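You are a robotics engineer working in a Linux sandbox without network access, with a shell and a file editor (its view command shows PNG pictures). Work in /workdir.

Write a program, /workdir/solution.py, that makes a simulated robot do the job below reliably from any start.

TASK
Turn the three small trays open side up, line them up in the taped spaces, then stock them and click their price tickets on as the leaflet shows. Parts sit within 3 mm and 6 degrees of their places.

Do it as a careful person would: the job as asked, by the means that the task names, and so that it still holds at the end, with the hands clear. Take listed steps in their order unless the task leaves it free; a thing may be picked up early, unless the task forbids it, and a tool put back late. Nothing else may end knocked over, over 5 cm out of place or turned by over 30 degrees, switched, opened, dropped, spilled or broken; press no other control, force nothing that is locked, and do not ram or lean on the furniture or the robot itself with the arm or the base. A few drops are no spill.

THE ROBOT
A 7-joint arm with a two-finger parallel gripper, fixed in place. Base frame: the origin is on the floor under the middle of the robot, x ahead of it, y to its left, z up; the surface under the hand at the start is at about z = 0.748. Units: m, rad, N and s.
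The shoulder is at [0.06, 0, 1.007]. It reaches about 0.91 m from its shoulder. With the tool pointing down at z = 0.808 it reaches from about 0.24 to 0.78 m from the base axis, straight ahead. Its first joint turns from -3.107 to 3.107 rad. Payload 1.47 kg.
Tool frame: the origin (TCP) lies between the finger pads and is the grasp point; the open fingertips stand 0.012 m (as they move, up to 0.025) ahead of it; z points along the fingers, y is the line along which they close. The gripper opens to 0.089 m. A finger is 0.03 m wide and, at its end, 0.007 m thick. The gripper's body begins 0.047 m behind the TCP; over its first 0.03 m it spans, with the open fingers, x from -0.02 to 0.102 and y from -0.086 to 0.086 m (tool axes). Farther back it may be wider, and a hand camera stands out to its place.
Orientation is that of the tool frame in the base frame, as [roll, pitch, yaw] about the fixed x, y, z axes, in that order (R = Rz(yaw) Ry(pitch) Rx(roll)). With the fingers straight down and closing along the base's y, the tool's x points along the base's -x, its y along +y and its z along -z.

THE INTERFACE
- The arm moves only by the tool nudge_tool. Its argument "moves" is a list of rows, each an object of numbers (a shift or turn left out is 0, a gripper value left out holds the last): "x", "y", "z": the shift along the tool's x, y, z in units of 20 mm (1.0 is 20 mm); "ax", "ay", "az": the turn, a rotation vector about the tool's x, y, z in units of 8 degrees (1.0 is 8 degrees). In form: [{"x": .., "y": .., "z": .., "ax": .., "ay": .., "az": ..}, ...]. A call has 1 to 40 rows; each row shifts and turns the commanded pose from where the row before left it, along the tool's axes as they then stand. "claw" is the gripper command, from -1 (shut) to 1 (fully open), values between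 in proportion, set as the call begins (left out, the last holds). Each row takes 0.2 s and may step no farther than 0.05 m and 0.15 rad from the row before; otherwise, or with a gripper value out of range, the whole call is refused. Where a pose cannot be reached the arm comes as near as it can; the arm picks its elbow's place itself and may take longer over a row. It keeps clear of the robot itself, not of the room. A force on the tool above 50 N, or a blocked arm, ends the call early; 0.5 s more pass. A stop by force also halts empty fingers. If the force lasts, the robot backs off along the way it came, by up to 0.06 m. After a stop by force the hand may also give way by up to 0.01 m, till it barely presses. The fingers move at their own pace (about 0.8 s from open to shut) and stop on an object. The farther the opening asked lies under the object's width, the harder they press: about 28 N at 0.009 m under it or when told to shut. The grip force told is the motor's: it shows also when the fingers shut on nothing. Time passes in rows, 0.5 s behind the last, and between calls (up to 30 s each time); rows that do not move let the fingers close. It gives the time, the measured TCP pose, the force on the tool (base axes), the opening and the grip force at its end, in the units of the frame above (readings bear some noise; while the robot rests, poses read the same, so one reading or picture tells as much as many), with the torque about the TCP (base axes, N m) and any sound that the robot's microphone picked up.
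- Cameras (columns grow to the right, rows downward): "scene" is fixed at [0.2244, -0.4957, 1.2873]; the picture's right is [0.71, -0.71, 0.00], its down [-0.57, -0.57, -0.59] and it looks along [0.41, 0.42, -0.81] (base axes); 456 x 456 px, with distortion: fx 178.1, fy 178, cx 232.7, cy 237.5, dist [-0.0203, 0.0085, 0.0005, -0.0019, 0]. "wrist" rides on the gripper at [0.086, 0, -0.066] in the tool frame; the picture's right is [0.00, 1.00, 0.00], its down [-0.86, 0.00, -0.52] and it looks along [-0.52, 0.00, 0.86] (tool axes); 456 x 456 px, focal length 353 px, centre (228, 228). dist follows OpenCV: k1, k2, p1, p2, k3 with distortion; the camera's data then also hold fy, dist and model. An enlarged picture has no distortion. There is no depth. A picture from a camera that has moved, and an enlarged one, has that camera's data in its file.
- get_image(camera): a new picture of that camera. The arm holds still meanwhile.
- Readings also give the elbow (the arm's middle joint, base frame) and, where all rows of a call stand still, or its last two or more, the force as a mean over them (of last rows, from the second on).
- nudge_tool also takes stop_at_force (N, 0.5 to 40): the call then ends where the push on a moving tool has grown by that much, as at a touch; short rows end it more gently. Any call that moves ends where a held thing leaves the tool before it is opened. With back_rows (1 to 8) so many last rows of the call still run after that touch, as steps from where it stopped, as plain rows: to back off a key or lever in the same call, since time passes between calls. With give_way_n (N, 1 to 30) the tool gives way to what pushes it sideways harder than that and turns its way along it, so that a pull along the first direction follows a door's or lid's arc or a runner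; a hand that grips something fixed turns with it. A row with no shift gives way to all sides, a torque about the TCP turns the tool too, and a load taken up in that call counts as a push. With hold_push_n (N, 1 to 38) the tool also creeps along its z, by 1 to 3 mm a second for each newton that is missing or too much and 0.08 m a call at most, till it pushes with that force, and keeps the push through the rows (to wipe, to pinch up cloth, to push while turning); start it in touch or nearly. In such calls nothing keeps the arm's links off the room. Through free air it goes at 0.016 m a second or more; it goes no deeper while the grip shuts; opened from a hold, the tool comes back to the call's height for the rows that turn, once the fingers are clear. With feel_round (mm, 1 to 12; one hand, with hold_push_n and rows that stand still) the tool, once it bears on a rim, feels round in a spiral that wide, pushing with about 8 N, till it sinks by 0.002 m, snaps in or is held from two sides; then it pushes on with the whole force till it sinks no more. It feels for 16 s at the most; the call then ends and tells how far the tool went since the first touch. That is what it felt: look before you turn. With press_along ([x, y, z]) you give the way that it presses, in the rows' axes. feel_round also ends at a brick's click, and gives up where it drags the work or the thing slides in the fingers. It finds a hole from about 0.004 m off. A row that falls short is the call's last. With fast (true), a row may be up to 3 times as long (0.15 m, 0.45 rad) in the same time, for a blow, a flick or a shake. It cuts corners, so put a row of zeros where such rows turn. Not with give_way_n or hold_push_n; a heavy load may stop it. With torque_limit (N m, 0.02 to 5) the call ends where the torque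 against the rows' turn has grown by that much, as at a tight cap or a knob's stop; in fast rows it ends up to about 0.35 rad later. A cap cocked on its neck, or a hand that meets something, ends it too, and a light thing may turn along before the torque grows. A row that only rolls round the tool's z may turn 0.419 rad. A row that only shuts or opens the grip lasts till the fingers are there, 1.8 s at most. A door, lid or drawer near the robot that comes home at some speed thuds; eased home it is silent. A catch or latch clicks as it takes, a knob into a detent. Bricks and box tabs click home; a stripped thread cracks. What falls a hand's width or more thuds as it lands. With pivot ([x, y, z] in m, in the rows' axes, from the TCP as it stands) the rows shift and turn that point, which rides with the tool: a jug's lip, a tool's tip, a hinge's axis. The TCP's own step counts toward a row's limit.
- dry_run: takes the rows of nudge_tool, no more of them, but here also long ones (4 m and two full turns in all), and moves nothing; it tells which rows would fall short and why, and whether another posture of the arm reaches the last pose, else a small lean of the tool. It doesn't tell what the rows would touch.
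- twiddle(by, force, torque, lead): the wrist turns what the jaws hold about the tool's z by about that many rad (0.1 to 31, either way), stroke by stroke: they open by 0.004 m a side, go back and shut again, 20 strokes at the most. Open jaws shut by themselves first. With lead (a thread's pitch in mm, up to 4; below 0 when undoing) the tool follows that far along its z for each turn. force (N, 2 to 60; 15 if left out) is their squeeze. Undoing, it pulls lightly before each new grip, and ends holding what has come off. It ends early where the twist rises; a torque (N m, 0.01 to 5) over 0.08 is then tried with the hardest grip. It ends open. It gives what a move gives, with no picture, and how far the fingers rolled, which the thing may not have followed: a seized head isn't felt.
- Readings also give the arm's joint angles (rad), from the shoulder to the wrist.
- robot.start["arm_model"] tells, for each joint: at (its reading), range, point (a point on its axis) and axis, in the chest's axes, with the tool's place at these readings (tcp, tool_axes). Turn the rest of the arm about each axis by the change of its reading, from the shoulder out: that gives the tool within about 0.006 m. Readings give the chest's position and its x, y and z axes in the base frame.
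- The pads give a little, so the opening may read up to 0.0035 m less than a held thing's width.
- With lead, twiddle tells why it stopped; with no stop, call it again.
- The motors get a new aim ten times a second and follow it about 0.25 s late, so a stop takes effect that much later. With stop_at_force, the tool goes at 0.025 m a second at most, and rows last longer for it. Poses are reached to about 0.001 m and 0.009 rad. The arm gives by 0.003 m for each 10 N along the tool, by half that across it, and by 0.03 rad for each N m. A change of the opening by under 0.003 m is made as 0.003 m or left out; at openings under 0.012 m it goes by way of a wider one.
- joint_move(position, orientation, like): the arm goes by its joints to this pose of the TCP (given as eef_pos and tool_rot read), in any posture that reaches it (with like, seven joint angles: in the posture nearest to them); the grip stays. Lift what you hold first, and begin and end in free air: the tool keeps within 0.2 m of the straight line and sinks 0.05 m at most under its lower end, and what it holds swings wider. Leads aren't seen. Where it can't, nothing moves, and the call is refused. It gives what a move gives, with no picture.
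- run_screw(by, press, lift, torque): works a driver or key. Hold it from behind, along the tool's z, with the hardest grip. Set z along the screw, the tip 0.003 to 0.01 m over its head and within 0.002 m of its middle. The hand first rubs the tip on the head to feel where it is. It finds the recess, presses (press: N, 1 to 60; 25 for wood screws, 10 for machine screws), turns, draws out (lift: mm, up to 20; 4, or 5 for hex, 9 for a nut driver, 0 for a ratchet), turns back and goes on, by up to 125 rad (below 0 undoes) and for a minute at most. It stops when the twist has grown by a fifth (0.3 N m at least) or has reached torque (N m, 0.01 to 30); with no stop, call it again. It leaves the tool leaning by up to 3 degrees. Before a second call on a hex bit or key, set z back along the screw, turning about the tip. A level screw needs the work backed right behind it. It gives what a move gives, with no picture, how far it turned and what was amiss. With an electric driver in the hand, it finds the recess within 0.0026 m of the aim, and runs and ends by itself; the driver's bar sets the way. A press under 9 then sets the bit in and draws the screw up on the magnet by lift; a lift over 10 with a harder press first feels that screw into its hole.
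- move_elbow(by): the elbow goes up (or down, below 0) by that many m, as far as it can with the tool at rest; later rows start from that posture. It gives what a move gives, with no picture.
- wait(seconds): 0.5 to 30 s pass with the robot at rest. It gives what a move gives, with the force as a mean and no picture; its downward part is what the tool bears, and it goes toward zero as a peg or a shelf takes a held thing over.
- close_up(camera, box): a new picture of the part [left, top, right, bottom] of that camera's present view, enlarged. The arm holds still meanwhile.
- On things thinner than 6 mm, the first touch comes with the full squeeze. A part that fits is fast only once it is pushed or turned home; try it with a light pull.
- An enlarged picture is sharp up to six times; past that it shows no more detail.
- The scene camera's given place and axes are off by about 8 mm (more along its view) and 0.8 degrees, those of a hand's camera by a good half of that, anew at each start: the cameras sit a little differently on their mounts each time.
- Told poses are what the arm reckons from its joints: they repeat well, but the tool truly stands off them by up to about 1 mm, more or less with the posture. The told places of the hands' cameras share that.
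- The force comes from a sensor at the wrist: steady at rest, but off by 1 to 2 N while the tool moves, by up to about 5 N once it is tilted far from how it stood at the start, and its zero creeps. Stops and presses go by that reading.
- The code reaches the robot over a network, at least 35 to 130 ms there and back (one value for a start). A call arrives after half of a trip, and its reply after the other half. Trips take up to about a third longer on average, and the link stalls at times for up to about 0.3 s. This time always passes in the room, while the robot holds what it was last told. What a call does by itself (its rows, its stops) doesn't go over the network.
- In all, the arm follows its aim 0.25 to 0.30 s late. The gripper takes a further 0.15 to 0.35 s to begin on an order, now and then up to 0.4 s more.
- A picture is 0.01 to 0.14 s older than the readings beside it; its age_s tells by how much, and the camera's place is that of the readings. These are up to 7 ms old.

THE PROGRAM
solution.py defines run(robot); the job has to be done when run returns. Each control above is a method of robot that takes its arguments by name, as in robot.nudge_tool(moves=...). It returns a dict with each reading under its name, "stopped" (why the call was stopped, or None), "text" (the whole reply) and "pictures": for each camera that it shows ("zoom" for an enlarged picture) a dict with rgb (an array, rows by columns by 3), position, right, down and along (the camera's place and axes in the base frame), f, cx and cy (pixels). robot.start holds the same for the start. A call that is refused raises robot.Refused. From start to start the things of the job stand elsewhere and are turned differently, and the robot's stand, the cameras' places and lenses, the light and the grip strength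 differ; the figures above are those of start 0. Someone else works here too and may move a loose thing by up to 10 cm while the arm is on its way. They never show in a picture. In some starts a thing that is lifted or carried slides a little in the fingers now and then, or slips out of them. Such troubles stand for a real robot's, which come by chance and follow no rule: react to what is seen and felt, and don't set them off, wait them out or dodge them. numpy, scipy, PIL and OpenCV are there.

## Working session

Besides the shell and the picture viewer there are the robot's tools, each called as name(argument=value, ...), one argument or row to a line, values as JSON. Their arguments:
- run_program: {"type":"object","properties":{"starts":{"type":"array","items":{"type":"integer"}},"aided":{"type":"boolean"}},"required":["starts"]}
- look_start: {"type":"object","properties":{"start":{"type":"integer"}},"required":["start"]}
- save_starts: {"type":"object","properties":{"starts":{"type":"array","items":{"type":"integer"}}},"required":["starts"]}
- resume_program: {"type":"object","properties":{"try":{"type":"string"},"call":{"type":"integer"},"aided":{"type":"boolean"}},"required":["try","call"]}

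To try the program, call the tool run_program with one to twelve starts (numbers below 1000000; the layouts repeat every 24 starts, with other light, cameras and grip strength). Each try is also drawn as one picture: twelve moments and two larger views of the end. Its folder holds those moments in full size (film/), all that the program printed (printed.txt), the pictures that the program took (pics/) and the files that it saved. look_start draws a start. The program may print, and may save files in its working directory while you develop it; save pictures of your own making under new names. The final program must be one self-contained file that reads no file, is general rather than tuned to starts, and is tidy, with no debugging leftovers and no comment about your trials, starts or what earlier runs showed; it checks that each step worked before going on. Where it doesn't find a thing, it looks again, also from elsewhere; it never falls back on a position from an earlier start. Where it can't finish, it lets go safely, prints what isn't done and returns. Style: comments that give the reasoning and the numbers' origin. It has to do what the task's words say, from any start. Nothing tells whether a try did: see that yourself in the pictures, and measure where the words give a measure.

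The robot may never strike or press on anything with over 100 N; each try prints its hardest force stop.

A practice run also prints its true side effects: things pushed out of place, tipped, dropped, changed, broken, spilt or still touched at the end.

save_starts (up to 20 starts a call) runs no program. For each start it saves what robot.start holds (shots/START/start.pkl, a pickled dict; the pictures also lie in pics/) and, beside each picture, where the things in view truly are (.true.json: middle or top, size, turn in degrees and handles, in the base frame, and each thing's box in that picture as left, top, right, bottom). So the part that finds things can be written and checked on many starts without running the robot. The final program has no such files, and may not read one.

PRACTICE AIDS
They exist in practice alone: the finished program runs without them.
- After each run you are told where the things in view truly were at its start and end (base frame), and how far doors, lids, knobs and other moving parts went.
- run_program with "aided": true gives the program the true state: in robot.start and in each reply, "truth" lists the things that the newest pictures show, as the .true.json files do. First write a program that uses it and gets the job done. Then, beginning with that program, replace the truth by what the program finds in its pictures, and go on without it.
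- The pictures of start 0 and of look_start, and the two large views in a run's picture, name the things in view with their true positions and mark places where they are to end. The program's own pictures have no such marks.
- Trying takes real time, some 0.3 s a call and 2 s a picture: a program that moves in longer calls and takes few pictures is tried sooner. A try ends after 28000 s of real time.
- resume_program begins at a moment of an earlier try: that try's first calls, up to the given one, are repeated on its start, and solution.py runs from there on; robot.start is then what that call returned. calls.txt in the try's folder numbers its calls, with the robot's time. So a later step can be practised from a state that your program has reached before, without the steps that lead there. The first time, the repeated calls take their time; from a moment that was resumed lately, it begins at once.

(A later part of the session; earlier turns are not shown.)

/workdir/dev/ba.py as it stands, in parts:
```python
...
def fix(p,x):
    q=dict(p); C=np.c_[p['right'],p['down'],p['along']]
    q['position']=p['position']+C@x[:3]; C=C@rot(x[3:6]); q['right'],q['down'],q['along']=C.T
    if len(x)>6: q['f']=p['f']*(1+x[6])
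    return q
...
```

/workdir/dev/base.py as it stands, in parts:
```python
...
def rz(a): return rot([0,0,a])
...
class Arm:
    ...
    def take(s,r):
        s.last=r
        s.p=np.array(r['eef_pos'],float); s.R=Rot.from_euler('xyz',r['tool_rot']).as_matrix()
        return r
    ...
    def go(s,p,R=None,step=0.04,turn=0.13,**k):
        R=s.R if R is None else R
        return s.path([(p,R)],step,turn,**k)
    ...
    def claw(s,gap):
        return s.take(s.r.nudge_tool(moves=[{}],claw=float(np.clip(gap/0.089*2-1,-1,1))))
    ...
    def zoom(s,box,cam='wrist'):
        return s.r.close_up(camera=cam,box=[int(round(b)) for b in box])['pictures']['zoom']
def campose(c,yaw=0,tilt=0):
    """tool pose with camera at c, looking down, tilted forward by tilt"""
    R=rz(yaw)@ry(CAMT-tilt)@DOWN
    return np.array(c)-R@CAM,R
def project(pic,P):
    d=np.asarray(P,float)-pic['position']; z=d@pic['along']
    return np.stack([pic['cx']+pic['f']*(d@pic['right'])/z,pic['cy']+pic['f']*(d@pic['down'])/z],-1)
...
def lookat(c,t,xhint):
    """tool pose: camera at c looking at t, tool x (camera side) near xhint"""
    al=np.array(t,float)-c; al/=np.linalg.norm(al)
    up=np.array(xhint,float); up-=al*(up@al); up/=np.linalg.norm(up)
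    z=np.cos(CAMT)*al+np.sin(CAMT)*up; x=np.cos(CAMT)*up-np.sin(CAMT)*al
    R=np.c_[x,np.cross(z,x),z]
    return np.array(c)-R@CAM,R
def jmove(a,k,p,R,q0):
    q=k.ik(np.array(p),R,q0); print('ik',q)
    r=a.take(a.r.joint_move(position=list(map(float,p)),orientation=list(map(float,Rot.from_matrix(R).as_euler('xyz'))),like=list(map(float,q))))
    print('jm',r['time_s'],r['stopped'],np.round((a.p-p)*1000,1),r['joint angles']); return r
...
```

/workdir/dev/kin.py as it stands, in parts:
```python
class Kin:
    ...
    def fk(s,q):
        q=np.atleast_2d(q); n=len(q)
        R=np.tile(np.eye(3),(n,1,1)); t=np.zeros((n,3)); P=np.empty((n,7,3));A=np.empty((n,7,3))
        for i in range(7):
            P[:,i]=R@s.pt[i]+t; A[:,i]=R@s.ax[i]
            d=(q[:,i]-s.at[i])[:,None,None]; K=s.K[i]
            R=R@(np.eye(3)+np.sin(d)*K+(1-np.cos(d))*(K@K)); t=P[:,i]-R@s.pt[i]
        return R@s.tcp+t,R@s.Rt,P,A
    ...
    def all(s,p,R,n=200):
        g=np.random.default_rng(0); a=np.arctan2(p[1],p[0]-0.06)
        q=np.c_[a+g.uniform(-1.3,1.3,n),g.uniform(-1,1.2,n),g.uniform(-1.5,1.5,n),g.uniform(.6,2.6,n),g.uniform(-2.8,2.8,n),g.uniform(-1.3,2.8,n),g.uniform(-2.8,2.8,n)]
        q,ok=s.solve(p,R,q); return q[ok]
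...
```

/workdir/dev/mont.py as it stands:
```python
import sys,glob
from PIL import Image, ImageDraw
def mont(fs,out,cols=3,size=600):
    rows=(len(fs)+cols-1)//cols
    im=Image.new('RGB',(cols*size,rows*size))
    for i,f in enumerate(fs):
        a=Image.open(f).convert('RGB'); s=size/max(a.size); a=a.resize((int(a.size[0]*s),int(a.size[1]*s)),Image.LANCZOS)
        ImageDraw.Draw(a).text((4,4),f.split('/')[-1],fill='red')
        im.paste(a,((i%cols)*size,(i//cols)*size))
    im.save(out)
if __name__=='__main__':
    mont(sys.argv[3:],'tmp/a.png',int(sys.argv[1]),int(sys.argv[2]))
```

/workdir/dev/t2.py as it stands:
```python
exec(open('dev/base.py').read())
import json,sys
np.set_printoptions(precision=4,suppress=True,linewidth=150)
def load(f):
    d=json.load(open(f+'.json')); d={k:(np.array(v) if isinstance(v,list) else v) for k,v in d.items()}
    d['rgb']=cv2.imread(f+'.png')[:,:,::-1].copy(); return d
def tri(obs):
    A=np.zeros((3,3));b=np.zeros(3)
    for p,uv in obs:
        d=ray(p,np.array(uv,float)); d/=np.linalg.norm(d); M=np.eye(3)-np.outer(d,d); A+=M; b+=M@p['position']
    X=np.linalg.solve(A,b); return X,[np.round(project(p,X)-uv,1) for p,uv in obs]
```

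View /workdir/tmp/a.png

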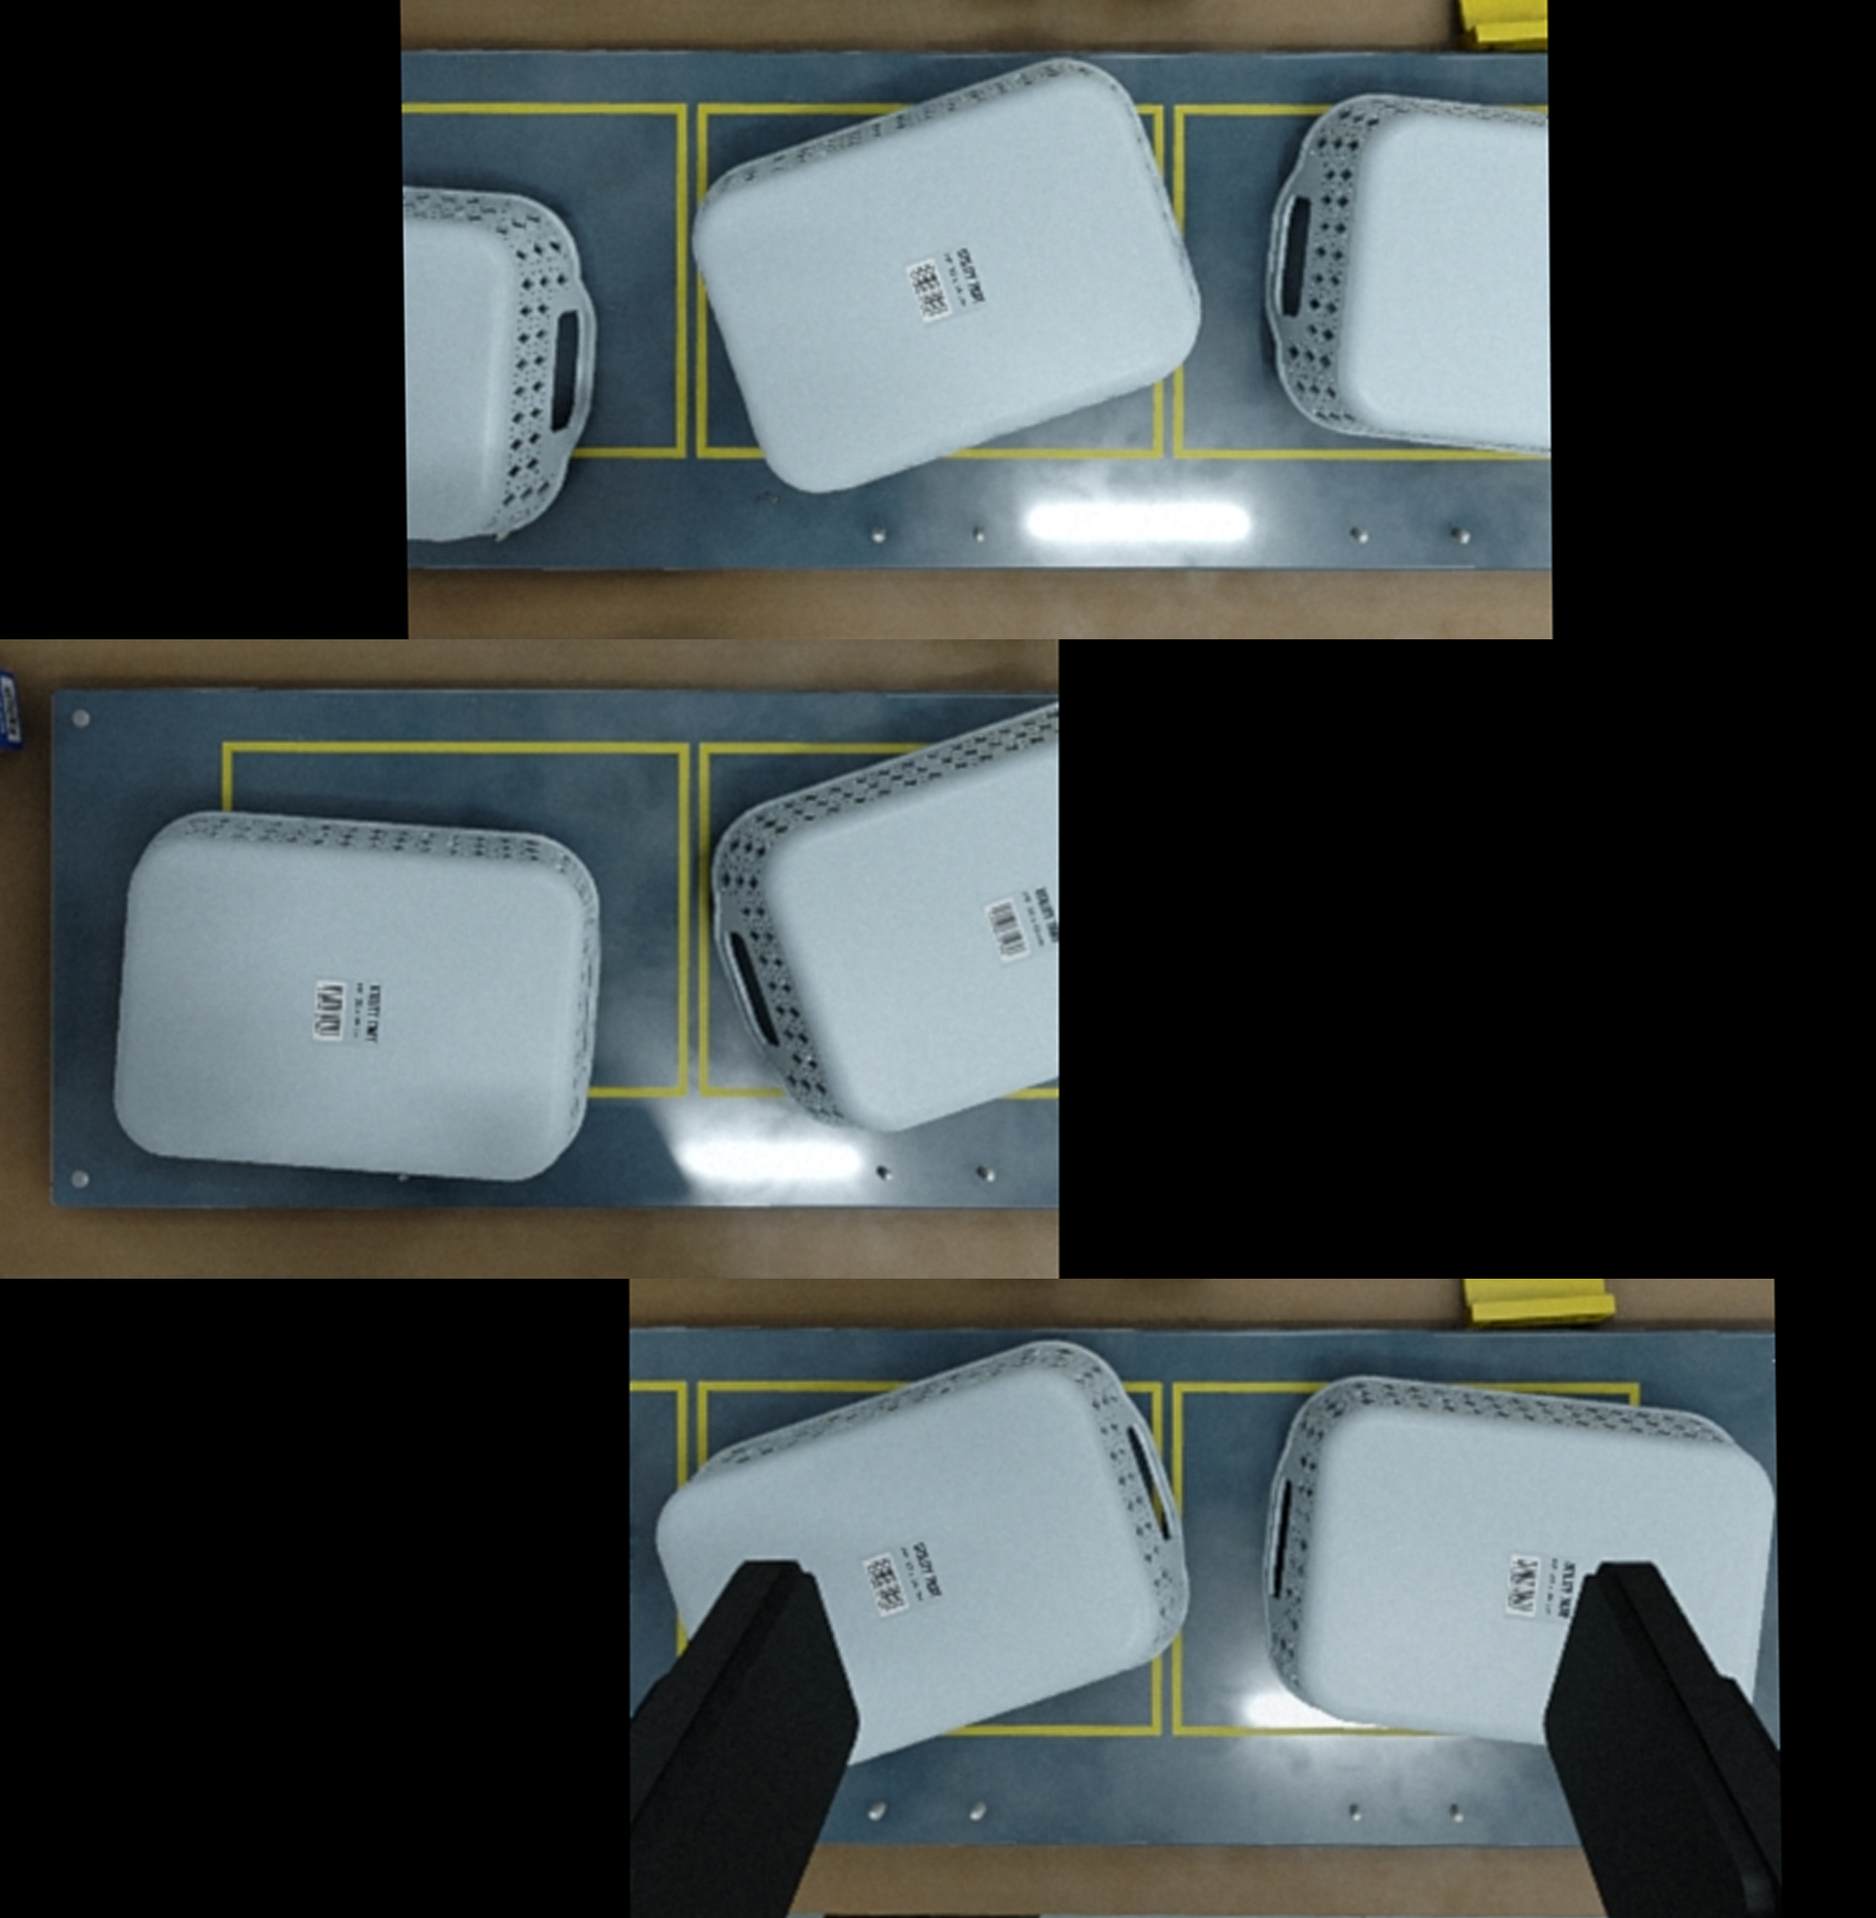

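```bash
cd /workdir; cat > dev/m2.py <<'EOF'
exec(open('dev/ba.py').read().split("if __name__")[0])
from scipy.ndimage import map_coordinates, gaussian_filter1d
from scipy.spatial import ConvexHull
x=np.load('tmp/cal0.npy')
L=lambda f: fix(load(f),x)
def rrect(a,b,r,z,n=8):
    t=np.linspace(0,np.pi/2,n); P=[]
    for k,(sx,sy) in enumerate([(1,1),(-1,1),(-1,-1),(1,-1)]):
        P.append(np.c_[sx*(a-r)+r*np.cos(t+k*np.pi/2),sy*(b-r)+r*np.sin(t+k*np.pi/2),np.full(n,z)])
    return np.vstack(P)
def model(d):
    a1,b1,r1,z1,a0,b0,r0,z0,f=d
    P=[rrect(a1,b1,r1,z1+0.001),rrect(a1,b1,r1,z1+0.003)]
    for t in np.linspace(0,np.pi/2,4):
        k=f*(1-np.cos(t)); P.append(rrect(a0-k,b0-k,r0-k,z0-f+f*np.sin(t)))
    return np.vstack(P)
def world(P,pose): return P@rz(pose[2]).T+[pose[0],pose[1],0.755]
def samples(pic,W):
    uv=project(pic,W); h=ConvexHull(uv).vertices; out=[]
    for i,j in zip(h,np.roll(h,-1)):
        l=np.linalg.norm(uv[j]-uv[i]); n=int(l/4+np.random.rand())
        for t in (np.arange(n)+.5)/max(n,1):
            e=(uv[j]-uv[i])/l; out.append((i,j,t,e[1],-e[0]))
    o=np.array(out); return o[:,0].astype(int),o[:,1].astype(int),o[:,2],o[:,3:]
r='runs/007_start0/pics/'; r5='runs/005_start0/pics/'; r4='runs/004_start0/pics/'
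pics=[L(f) for f in (r4+'009_wrist',r4+'007_wrist',r4+'004_wrist',r5+'018_wrist',r5+'020_wrist',r5+'016_wrist',r5+'013_wrist',r+'024_wrist',r+'030_wrist',r+'036_wrist',r4+'000_wrist')]
v=np.r_[0.081,0.111,0.035,0.013,0.069,0.099,0.025,0.063,0.006, 0.372,0.175,-3.5*D, 0.41,-0.105,20*D,0.405,-0.39,-6.3*D]
for it,rng in enumerate([14,10,8,5,4,3,3,3]):
    obs=[]
    for pic in pics:
        g=pic['rgb'].min(2).astype(float)
        for k in range(3):
            W=world(model(v[:9]),v[9+3*k:12+3*k])
            if ((W-pic['position'])@pic['along']).min()<0.05: continue
            i,j,t,n=samples(pic,W); uv=project(pic,W); u=uv[i]*(1-t[:,None])+uv[j]*t[:,None]
            loc=model(v[:9]); hand=(abs(loc[i,1])>0.1)&(loc[i,2]<0.03)|(abs(loc[j,1])>0.1)&(loc[j,2]<0.03)
            s=np.arange(-rng,rng+.1,.25); Q=u[:,None]+s[None,:,None]*n[:,None]-0.5
            pr=gaussian_filter1d(map_coordinates(g,[Q[...,1],Q[...,0]],order=1,mode='nearest'),2,axis=1,order=1)*-4
            b=pr.argmax(1); ok=(pr.max(1)>15)&(u>3).all(1)&(u<453).all(1)&~(hand&(abs(loc[i,0])<0.05))
            obs.append((pic,k,i[ok],j[ok],t[ok],n[ok],(u+n*s[b][:,None])[ok]))
    v0=v.copy()
    def f(v):
        o=[]
        for pic,k,i,j,t,n,m in obs:
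            uv=project(pic,world(model(v[:9]),v[9+3*k:12+3*k])); o.append(((uv[i]*(1-t[:,None])+uv[j]*t[:,None]-m)*n).sum(1))
        return np.concatenate(o)
    s=least_squares(f,v,loss='cauchy',f_scale=0.7,x_scale=0.01); v=s.x
print(v[:9],v[9:].reshape(3,3)/[1,1,D],np.median(abs(s.fun)),len(s.fun))
EOF
python3 dev/m2.py
```

```text
[0.0821 0.1124 0.0378 0.015  0.0717 0.1014 0.0275 0.0603 0.0117] [[ 0.3666  0.1777 -4.0411]
 [ 0.4048 -0.1143 19.104 ]
 [ 0.4017 -0.3898 -6.4305]] 0.2578654448978615 1666
```

```bash
cd /workdir; cat > dev/t3.py <<'EOF'
exec(open('dev/base.py').read()); exec(open('dev/kin.py').read())
np.set_printoptions(precision=2,suppress=True,linewidth=150)
k=Kin(pickle.load(open('shots/0/start.pkl','rb')))
def side(az,pitch,cam):
    z=np.array([np.cos(az)*np.cos(pitch),np.sin(az)*np.cos(pitch),-np.sin(pitch)])
    x=cam*np.array([-np.sin(az),np.cos(az),0]); return np.c_[x,np.cross(z,x),z]
def selfgap(q):
    p,R,P,A=k.fk(q)
    pts=np.stack([P[:,3]*.5+P[:,4]*.5,P[:,3]*.25+P[:,4]*.75,P[:,4],p-R[:,:,2]*0.247,p-R[:,:,2]*0.18,p-R[:,:,2]*0.1],1)
    d=pts-[0.06,0,0]; d[...,2]-=np.clip(d[...,2],0.7,1.007)
    return np.linalg.norm(d,axis=2).min(1)
for name,az0,xs in (('near',0,(0.29,0.35)),('far',np.pi,(0.46,0.54))):
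  for pitch in (35,45):
   for x in xs:
    print(name,pitch,x)
    for y in (0,0.1,0.2,0.3,0.4):
        o=''
        for cam in (1,-1):
            R=side(az0,pitch*D,cam); up=R[:,1]*np.sign(R[2,1]); p=np.array([x,y,0.762])+up*0.0445
            q=k.all(p,R)
            if len(q):
                P=k.fk(q)[2]; m=np.minimum(q-k.lo,k.hi-q).min(1); g=selfgap(q)
                b=np.argmax(np.minimum(g,0.2)*5+np.minimum(m,0.4)+np.minimum(P[:,3,2],1.1)); o+=f' | {q[b]} gap {g[b]:.2f} elb {P[b,3,2]:.2f} wr {P[b,4,2]:.2f}'
            else: o+=' | none'
        print('  ',y,o)
EOF
python3 dev/t3.py
```

```text
near 35 0.29
   0  | none | none
   0.1  | [-0.35 -0.92  1.71  2.98 -2.76  0.13  2.68] gap 0.11 elb 1.18 wr 0.97 | [-0.35 -0.95  1.75  2.97 -2.82  0.12 -0.34] gap 0.11 elb 1.17 wr 0.96
   0.2  | [-0.41 -1.08  2.16  2.72  2.37 -0.08 -2.  ] gap 0.21 elb 1.12 wr 0.88 | [-0.43 -1.01  1.68  2.73 -2.35 -0.08 -0.92] gap 0.21 elb 1.16 wr 0.99
   0.3  | [ 1.97  0.18 -0.73  2.65 -1.59  0.78  1.14] gap 0.23 elb 1.29 wr 1.00 | [-0.7  -0.98  2.21  2.34  2.45 -0.34  0.84] gap 0.29 elb 1.14 wr 0.89
   0.4  | [-0.5  -1.18  1.95  2.45  0.43  0.23 -0.26] gap 0.27 elb 1.10 wr 0.92 | [-0.76 -0.69  2.03  2.39 -0.98  0.41 -2.36] gap 0.28 elb 1.22 wr 0.98
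near 35 0.35
   0  | none | none
   0.1  | [ 2.42  0.61 -1.61  2.91 -2.73  0.39  2.14] gap 0.15 elb 1.25 wr 0.99 | [ 2.61  1.3  -1.06  2.9   2.8   0.36  0.63] gap 0.15 elb 1.06 wr 0.90
   0.2  | [ 2.4   0.71 -1.46  2.7  -2.29  0.2   1.85] gap 0.22 elb 1.23 wr 1.00 | [-0.75 -0.52  1.65  2.75 -2.15  0.35 -1.54] gap 0.22 elb 1.26 wr 1.00
   0.3  | [-0.68 -1.04  2.02  2.71  0.45 -0.16 -0.4 ] gap 0.22 elb 1.14 wr 0.92 | [-0.82 -1.05  2.18  2.34  2.23 -0.21  0.99] gap 0.29 elb 1.13 wr 0.89
   0.4  | [-0.71 -1.16  1.98  2.4   0.41  0.11 -0.35] gap 0.28 elb 1.10 wr 0.92 | [-0.94 -0.77  2.02  2.32 -1.07  0.28 -2.36] gap 0.29 elb 1.20 wr 0.98
near 45 0.29
   0  | none | none
   0.1  | [-0.43 -0.87  1.83  2.96  2.79  0.15 -2.82] gap 0.13 elb 1.18 wr 0.95 | [-0.44 -0.86  1.81  2.95  2.81  0.14  0.27] gap 0.13 elb 1.19 wr 0.95
   0.2  | [ 2.6   0.85 -1.12  2.7   2.44 -0.06 -2.38] gap 0.22 elb 1.18 wr 0.93 | [-0.6  -0.77  1.66  2.66 -2.65 -0.08 -0.82] gap 0.22 elb 1.21 wr 1.01
   0.3  | [ 1.88  0.13 -0.79  2.64 -1.55  0.6   0.96] gap 0.23 elb 1.29 wr 1.01 | [-0.85 -0.77  2.23  2.33  2.46 -0.32  0.64] gap 0.29 elb 1.19 wr 0.94
   0.4  | [-0.62 -0.97  1.96  2.44  0.41  0.21 -0.39] gap 0.27 elb 1.16 wr 0.95 | [-0.87 -0.6   2.05  2.4  -0.84  0.32 -2.6 ] gap 0.28 elb 1.24 wr 1.00
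near 45 0.35
   0  | [ 0.97 -0.53 -1.34  2.97 -2.81  0.46  0.68] gap 0.15 elb 1.27 wr 1.00 | [-0.95 -0.47  1.27  2.96  2.84  0.44 -0.78] gap 0.15 elb 1.28 wr 1.01
   0.1  | [ 2.44  0.3  -1.95  2.84 -2.71  0.29  1.7 ] gap 0.18 elb 1.29 wr 1.02 | [-0.78 -0.89  1.79  2.84  2.72  0.29  0.13] gap 0.18 elb 1.18 wr 0.96
   0.2  | [ 2.24  0.47 -1.5   2.65 -2.27  0.14  1.56] gap 0.23 elb 1.27 wr 1.02 | [-0.82 -0.86  1.96  2.57  2.64  0.03  0.32] gap 0.25 elb 1.18 wr 0.95
   0.3  | [-0.81 -0.81  1.99  2.69  0.38 -0.13 -0.55] gap 0.22 elb 1.19 wr 0.94 | [-1.02 -0.8   2.24  2.28  2.32 -0.24  0.66] gap 0.30 elb 1.19 wr 0.93
   0.4  | [-0.85 -0.95  2.02  2.38  0.39  0.12 -0.49] gap 0.28 elb 1.16 wr 0.94 | [ 1.74  0.8  -0.5   1.87  2.27 -0.56  0.58] gap 0.36 elb 1.18 wr 0.94
far 35 0.46
   0  | [ 0.55  0.89 -0.71  1.6   0.34  1.82  1.24] gap 0.40 elb 1.16 wr 1.00 | [-0.62  0.94  0.81  1.6  -0.41  1.85 -1.18] gap 0.40 elb 1.15 wr 1.00
   0.1  | [ 0.61  0.86 -0.58  1.55  0.42  1.85  1.44] gap 0.40 elb 1.16 wr 1.00 | [-0.44  0.96  0.8   1.57 -0.29  1.79 -1.05] gap 0.40 elb 1.14 wr 0.99
   0.2  | [ 0.66  0.91 -0.47  1.41  0.52  1.89  1.63] gap 0.42 elb 1.15 wr 1.00 | [-0.23  1.03  0.79  1.44 -0.19  1.77 -0.93] gap 0.41 elb 1.13 wr 0.99
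   0.3  | [ 0.72  1.04 -0.43  1.15  0.66  1.97  1.81] gap 0.44 elb 1.11 wr 1.00 | [ 0.81  1.09 -0.6   1.14  0.77  2.03 -1.39] gap 0.44 elb 1.10 wr 1.00
   0.4  | [0.5  1.35 0.28 0.55 0.3  2.03 2.27] gap 0.47 elb 1.02 wr 0.99 | [ 0.5   1.35  0.27  0.55  0.31  2.03 -0.87] gap 0.47 elb 1.02 wr 0.99
far 35 0.54
   0  | [ 0.14  1.05 -0.26  1.07  0.15  2.    1.46] gap 0.45 elb 1.11 wr 1.00 | [-0.14  1.05  0.25  1.07 -0.15  2.   -1.46] gap 0.45 elb 1.11 wr 1.00
   0.1  | [0.14 1.08 0.01 1.   0.13 2.02 1.71] gap 0.45 elb 1.10 wr 1.00 | [ 0.14  1.08 -0.    1.    0.13  2.02 -1.43] gap 0.45 elb 1.10 wr 1.00
   0.2  | [0.26 1.23 0.05 0.73 0.23 2.1  1.89] gap 0.47 elb 1.06 wr 1.00 | [ 0.26  1.22  0.05  0.73  0.23  2.1  -1.25] gap 0.47 elb 1.06 wr 1.00
   0.3  | none | none
   0.4  | none | none
far 45 0.46
   0  | [ 0.55  0.68 -0.63  1.83  0.29  1.56  1.31] gap 0.37 elb 1.21 wr 1.02 | [-0.73  0.8   0.86  1.82 -0.42  1.62 -1.19] gap 0.37 elb 1.19 wr 1.02
   0.1  | [ 0.64  0.68 -0.54  1.78  0.37  1.59  1.48] gap 0.37 elb 1.21 wr 1.02 | [-0.52  0.81  0.85  1.79 -0.31  1.57 -1.06] gap 0.37 elb 1.18 wr 1.01
   0.2  | [ 0.74  0.74 -0.49  1.65  0.49  1.64  1.63] gap 0.39 elb 1.19 wr 1.02 | [-0.3   0.88  0.83  1.67 -0.23  1.55 -0.93] gap 0.39 elb 1.17 wr 1.01
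   0.3  | [ 0.83  0.87 -0.47  1.42  0.61  1.72  1.78] gap 0.42 elb 1.16 wr 1.02 | [-0.06  1.    0.81  1.45 -0.18  1.57 -0.81] gap 0.41 elb 1.14 wr 1.01
   0.4  | [ 0.86  1.08 -0.44  1.03  0.75  1.84  1.98] gap 0.45 elb 1.10 wr 1.02 | [ 0.89  1.09 -0.52  1.03  0.8   1.86 -1.19] gap 0.45 elb 1.10 wr 1.02
far 45 0.54
   0  | [ 0.4   0.91 -0.57  1.39  0.33  1.75  1.32] gap 0.42 elb 1.15 wr 1.02 | [-2.58 -1.04  2.29  1.37  0.51  1.83 -1.95] gap 0.42 elb 1.13 wr 1.02
   0.1  | [ 0.5   0.92 -0.5   1.34  0.4   1.78  1.49] gap 0.43 elb 1.15 wr 1.02 | [-0.36  1.03  0.8   1.34 -0.38  1.78 -1.08] gap 0.43 elb 1.13 wr 1.02
   0.2  | [ 0.57  1.   -0.45  1.17  0.5   1.85  1.66] gap 0.44 elb 1.13 wr 1.02 | [-0.15  1.1   0.78  1.19 -0.31  1.78 -0.97] gap 0.44 elb 1.11 wr 1.01
   0.3  | [0.42 1.14 0.05 0.83 0.28 1.88 2.01] gap 0.46 elb 1.08 wr 1.02 | [ 0.43  1.14  0.03  0.83  0.3   1.88 -1.14] gap 0.46 elb 1.08 wr 1.02
   0.4  | none | none
```

```bash
cd /workdir; cat >> dev/base.py <<'EOF'
def tipz(gap): return 0.012+np.sqrt(0.055**2-(0.035465-(0.0887-gap)/2)**2)-0.04204
def down(yaw): return rz(yaw)@np.diag([1.,-1,-1])
def side(az,pitch,cam):
    z=np.array([np.cos(az)*np.cos(pitch),np.sin(az)*np.cos(pitch),-np.sin(pitch)])
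    x=cam*np.array([-np.sin(az),np.cos(az),0]); return np.c_[x,np.cross(z,x),z]
def szoom(a,P,half=45):
    p=a.r.start['pictures']['scene'] if 'scene' in a.r.start.get('pictures',{}) else SCENE0
    u,v=project(p,P); return a.zoom([u-half,v-half,u+half,v+half],'scene')
SCENE0={k:np.array(v) for k,v in {"position": [0.2244, -0.4957, 1.2873], "right": [0.7075, -0.7067, 0.0], "down": [-0.5722, -0.5729, -0.5867], "along": [0.4146, 0.4151, -0.8098], "f": 178.1, "cx": 232.7, "cy": 237.5}.items()}
EOF
cat > dev/e1.py <<'EOF'
def run(robot):
    a=Arm(robot); k=Kin(robot.start)
    np.set_printoptions(precision=4,suppress=True,linewidth=150)
    p=np.array([0.42,-0.30,1.05]); R=side(np.pi/4+np.pi/2,0*D,1)
    R=lookat(np.zeros(3),[0,0,-1],[1,0,0])[1]
    # gripper broadside to the scene camera
    v=p-SCENE0['position']; v/=np.linalg.norm(v); z=np.array([0,0,-1.]); z-=v*(z@v); z/=np.linalg.norm(z); R=np.c_[v,np.cross(z,v),z]
    jmove(a,k,p,R,None); szoom(a,p-0.06*z,60); print(a.p,a.R)
    a.claw(0); szoom(a,p-0.06*z,60); a.pic(); a.claw(0.089)
    p=np.array([0.29,-0.22,0.85]); R=down(0)
    jmove(a,k,p,R,None)
    for i in range(4): a.go(p,R)
    for i in range(3): r=a.take(robot.nudge_tool(moves=[{}])); print(r['time_s'],a.p,r['tool_rot'])
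    for i in range(4): r=a.take(robot.nudge_tool(moves=[{'x':0.02}])); print(r['time_s'],a.p,r['tool_rot'])
    for i in range(4): r=a.take(robot.nudge_tool(moves=[{'z':0.02}])); print(r['time_s'],a.p,r['tool_rot'])
    a.claw(0)
    a.go([0.285,-0.235,0.79],R)
    r=a.go([0.285,-0.235,0.765],R,step=0.001,stop_at_force=3); print(r['text'])
    r=a.take(robot.wait(seconds=0.5)); print(a.p,r['wrist_force'])
    a.go([0.285,-0.235,0.86],R); a.claw(0.089)
    c=np.array([0.4048,-0.1143,0]); R=down(19.1*D)
    a.go(c+[0,0,0.86],R); a.go(c+[0,0,0.835],R)
    r=a.go(c+[0,0,0.815],R,step=0.001,stop_at_force=3); print(r['text'])
    szoom(a,a.p)
    r=a.go([0.345,-0.105,a.p[2]],down(0),step=0.006,hold_push_n=4); print(r['text'])
    szoom(a,a.p)
    a.go(a.p+[0,0,0.1]); a.go(*campose([0.40,-0.105,1.15],np.pi)); a.pic()
EOF
cat dev/base.py dev/kin.py dev/e1.py > solution.py
```

```text
(no output)
```

run_program(
  starts=[0],
)

```text
start 0: the program ran to its end; ended at 46 s after 37 calls; force stops 0; side effects: none; picture: runs/008_start0/film.png
truly, at the start (base frame, m): 
truly, at the end (base frame, m): 

chest axes: [[1.0, 0.0, 0.0], [0.0, 1.0, 0.0], [0.0, 0.0, 1.0]]
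stopped in row 13: the force on the tool changed by as much as was asked; the commanded pose now lies on the row's line, as far along as the tool got
[ 0.2853 -0.235   0.7803] [-0.2, 0.0, 0.3]
go [ 0.285 -0.235  0.86 ] err [-0.4  0.9  0.2] [-0.09 -0.11 -0.4 ] F [-0.2, 0.1, 0.1] gap 0.0 q [-0.744, -0.328, -0.065, 2.709, -0.03, 0.757, -0.777]
go [ 0.4048 -0.1143  0.86  ] err [ 0.2  0.4 -0.3] [-0.05 -0.14  0.09] F [0.1, -0.4, 0.2] gap 0.0887 q [-0.478, -0.188, 0.161, 2.581, 0.044, 0.745, -0.686]
go [ 0.4048 -0.1143  0.835 ] err [-0.6 -0.3 -1.2] [0.12 0.28 0.04] F [0.3, -0.3, 0.0] gap 0.0887 q [-0.478, -0.122, 0.159, 2.602, 0.033, 0.665, -0.679]
STOP stopped in row 9: the force on the tool changed by as much as was asked; the commanded pose now lies on the row's line, as far along as the tool got
go [ 0.4048 -0.1143  0.815 ] err [-0.2 -0.8 13. ] [0.05 0.14 0.04] F [-0.3, 0.2, 1.3] gap 0.0887 q [-0.478, -0.106, 0.159, 2.608, 0.028, 0.642, -0.677]
time_s: 39.4
eef_pos: [0.4046, -0.1151, 0.828]
tool_rot: [-3.14, 0.002, 0.334]
wrist_force: [-0.3, 0.2, 1.3]
moment: [0.01, -0.01, -0.01]
finger_gap: 0.0887
finger_force: 0.0
joint angles: [-0.478, -0.106, 0.159, 2.608, 0.028, 0.642, -0.677]
elbow: [0.082, -0.002, 1.3038]
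joints allow a turn about the tool's z of: [3.84, -2.443]
chest position: [0.0001, 0.0001, 1.007]
chest axes: [[1.0, 0.0, 0.0], [0.0, 1.0, 0.0], [0.0, 0.0, 1.0]]
stopped in row 9: the force on the tool changed by as much as was asked; the commanded pose now lies on the row's line, as far along as the tool got
go [ 0.345 -0.105  0.828] err [ 0.3 -0.3 -0.5] [-0.2 -0.4  0.4] F [1.3, -0.8, 5.2] gap 0.0892 q [-0.501, -0.318, 0.161, 2.813, 0.082, 0.637, -0.421]
time_s: 42.3
eef_pos: [0.3453, -0.1053, 0.8275]
tool_rot: [3.138, -0.007, 0.007]
wrist_force: [1.3, -0.8, 5.2]
moment: [0.02, -0.02, 0.01]
finger_gap: 0.0892
finger_force: 1.2
joint angles: [-0.501, -0.318, 0.161, 2.813, 0.082, 0.637, -0.421]
elbow: [0.027, 0.0281, 1.3019]
joints allow a turn about the tool's z of: [4.189, -3.491]
chest position: [0.0001, 0.0001, 1.007]
chest axes: [[1.0, 0.0, 0.0], [0.0, 1.0, 0.0], [0.0, 0.0, 1.0]]
go [ 0.3453 -0.1053  0.9275] err [-0.6  0.8 -1.5] [ 0.11  0.29 -0.52] F [0.1, -0.1, 0.1] gap 0.0887 q [-0.487, -0.546, 0.127, 2.66, 0.077, 1.023, -0.415]
go [ 0.3605 -0.105   1.049 ] err [ 0.2 -0.4  0.9] [-0.18  0.2   0.01] F [0.1, -0.4, 0.5] gap 0.0887 q [-0.426, -0.99, -0.038, 2.735, 0.244, 0.916, -0.557]
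```

```bash
cd /workdir; cat runs/008_start0/printed.txt | grep -v "^chest\|^elbow\|^joint\|^tool_rot"; python3 dev/mont.py 3 600 $(ls runs/008_start0/pics/*.png | tail -n +3)
```

```text
ik [-0.3375  0.1186 -0.0389  1.7615 -0.6359  1.5856 -1.0647]
jm 4.7 None [ 0.3 -0.1  0.1] [-0.354, 0.119, -0.017, 1.761, -0.641, 1.587, -1.063]
[ 0.4203 -0.3001  1.0501] [[ 0.5359  0.7083 -0.4595]
 [ 0.5366 -0.7059 -0.4623]
 [-0.6518  0.0012 -0.7584]]
ik [-0.7724 -0.3229  0.0091  2.7388  0.0044  0.7258 -0.767 ]
jm 10.7 None [ 0.1 -0.4  0.2] [-0.74, -0.323, -0.026, 2.738, -0.007, 0.724, -0.763]
go [ 0.29 -0.22  0.85] err [ 0.   0.  -0.2] [-0.26  0.12 -0.4 ] F [0.3, -0.3, 0.2] gap 0.0887 q [-0.744, -0.323, -0.019, 2.738, -0.016, 0.724, -0.742]
go [ 0.29 -0.22  0.85] err [-0.9  0.6 -0.1] [ 0.09 -0.17  0.17] F [0.1, -0.3, -0.1] gap 0.0887 q [-0.74, -0.326, -0.028, 2.742, -0.009, 0.724, -0.763]
go [ 0.29 -0.22  0.85] err [ 0.7 -0.5 -0.2] [0.09 0.17 0.11] F [-0.2, -0.5, -0.2] gap 0.0887 q [-0.74, -0.316, -0.023, 2.731, -0.012, 0.73, -0.754]
go [ 0.29 -0.22  0.85] err [0.2 0.1 0.1] [0.09 0.11 0.11] F [0.1, -0.2, -0.1] gap 0.0887 q [-0.74, -0.321, -0.024, 2.737, -0.012, 0.728, -0.756]
15.1 [ 0.2902 -0.2199  0.8501] [-3.14, 0.002, 0.002]
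15.9 [ 0.2902 -0.2199  0.8501] [-3.14, 0.002, 0.002]
16.8 [ 0.2902 -0.2199  0.8501] [-3.14, 0.002, 0.002]
17.6 [ 0.2902 -0.2199  0.8501] [-3.14, 0.002, 0.002]
18.5 [ 0.2913 -0.2197  0.8509] [-3.14, 0.002, 0.002]
19.3 [ 0.2913 -0.2198  0.8509] [-3.14, 0.002, 0.002]
20.1 [ 0.2913 -0.2198  0.8509] [-3.14, 0.002, 0.002]
21.0 [ 0.2912 -0.2199  0.8497] [-3.14, 0.002, 0.002]
21.9 [ 0.2913 -0.22    0.8498] [-3.14, 0.002, 0.002]
22.7 [ 0.2914 -0.2199  0.8486] [-3.14, 0.002, 0.002]
23.6 [ 0.2914 -0.2199  0.8487] [-3.14, 0.002, 0.002]
go [ 0.285 -0.235  0.79 ] err [ 0.5  0.4 -0.2] [0.32 0.23 0.11] F [-0.2, -0.2, -0.1] gap 0.0 q [-0.747, -0.101, -0.061, 2.758, -0.012, 0.49, -0.799]
STOP stopped in row 13: the force on the tool changed by as much as was asked; the commanded pose now lies on the row's line, as far along as the tool got
go [ 0.285 -0.235  0.765] err [ 0.3  0.  15.3] [-0.09 -0.11  0.11] F [0.0, -0.1, 0.4] gap 0.0 q [-0.745, -0.07, -0.063, 2.768, -0.009, 0.44, -0.801]
time_s: 30.2
eef_pos: [0.2853, -0.235, 0.7803]
wrist_force: [0.0, -0.1, 0.4]
moment: [0.0, -0.01, 0.0]
finger_gap: 0.0
finger_force: 22.6
stopped in row 13: the force on the tool changed by as much as was asked; the commanded pose now lies on the row's line, as far along as the tool got
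[ 0.2853 -0.235   0.7803] [-0.2, 0.0, 0.3]
go [ 0.285 -0.235  0.86 ] err [-0.4  0.9  0.2] [-0.09 -0.11 -0.4 ] F [-0.2, 0.1, 0.1] gap 0.0 q [-0.744, -0.328, -0.065, 2.709, -0.03, 0.757, -0.777]
go [ 0.4048 -0.1143  0.86  ] err [ 0.2  0.4 -0.3] [-0.05 -0.14  0.09] F [0.1, -0.4, 0.2] gap 0.0887 q [-0.478, -0.188, 0.161, 2.581, 0.044, 0.745, -0.686]
go [ 0.4048 -0.1143  0.835 ] err [-0.6 -0.3 -1.2] [0.12 0.28 0.04] F [0.3, -0.3, 0.0] gap 0.0887 q [-0.478, -0.122, 0.159, 2.602, 0.033, 0.665, -0.679]
STOP stopped in row 9: the force on the tool changed by as much as was asked; the commanded pose now lies on the row's line, as far along as the tool got
go [ 0.4048 -0.1143  0.815 ] err [-0.2 -0.8 13. ] [0.05 0.14 0.04] F [-0.3, 0.2, 1.3] gap 0.0887 q [-0.478, -0.106, 0.159, 2.608, 0.028, 0.642, -0.677]
time_s: 39.4
eef_pos: [0.4046, -0.1151, 0.828]
wrist_force: [-0.3, 0.2, 1.3]
moment: [0.01, -0.01, -0.01]
finger_gap: 0.0887
finger_force: 0.0
stopped in row 9: the force on the tool changed by as much as was asked; the commanded pose now lies on the row's line, as far along as the tool got
go [ 0.345 -0.105  0.828] err [ 0.3 -0.3 -0.5] [-0.2 -0.4  0.4] F [1.3, -0.8, 5.2] gap 0.0892 q [-0.501, -0.318, 0.161, 2.813, 0.082, 0.637, -0.421]
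time_s: 42.3
eef_pos: [0.3453, -0.1053, 0.8275]
wrist_force: [1.3, -0.8, 5.2]
moment: [0.02, -0.02, 0.01]
finger_gap: 0.0892
finger_force: 1.2
go [ 0.3453 -0.1053  0.9275] err [-0.6  0.8 -1.5] [ 0.11  0.29 -0.52] F [0.1, -0.1, 0.1] gap 0.0887 q [-0.487, -0.546, 0.127, 2.66, 0.077, 1.023, -0.415]
go [ 0.3605 -0.105   1.049 ] err [ 0.2 -0.4  0.9] [-0.18  0.2   0.01] F [0.1, -0.4, 0.5] gap 0.0887 q [-0.426, -0.99, -0.038, 2.735, 0.244, 0.916, -0.557]
```

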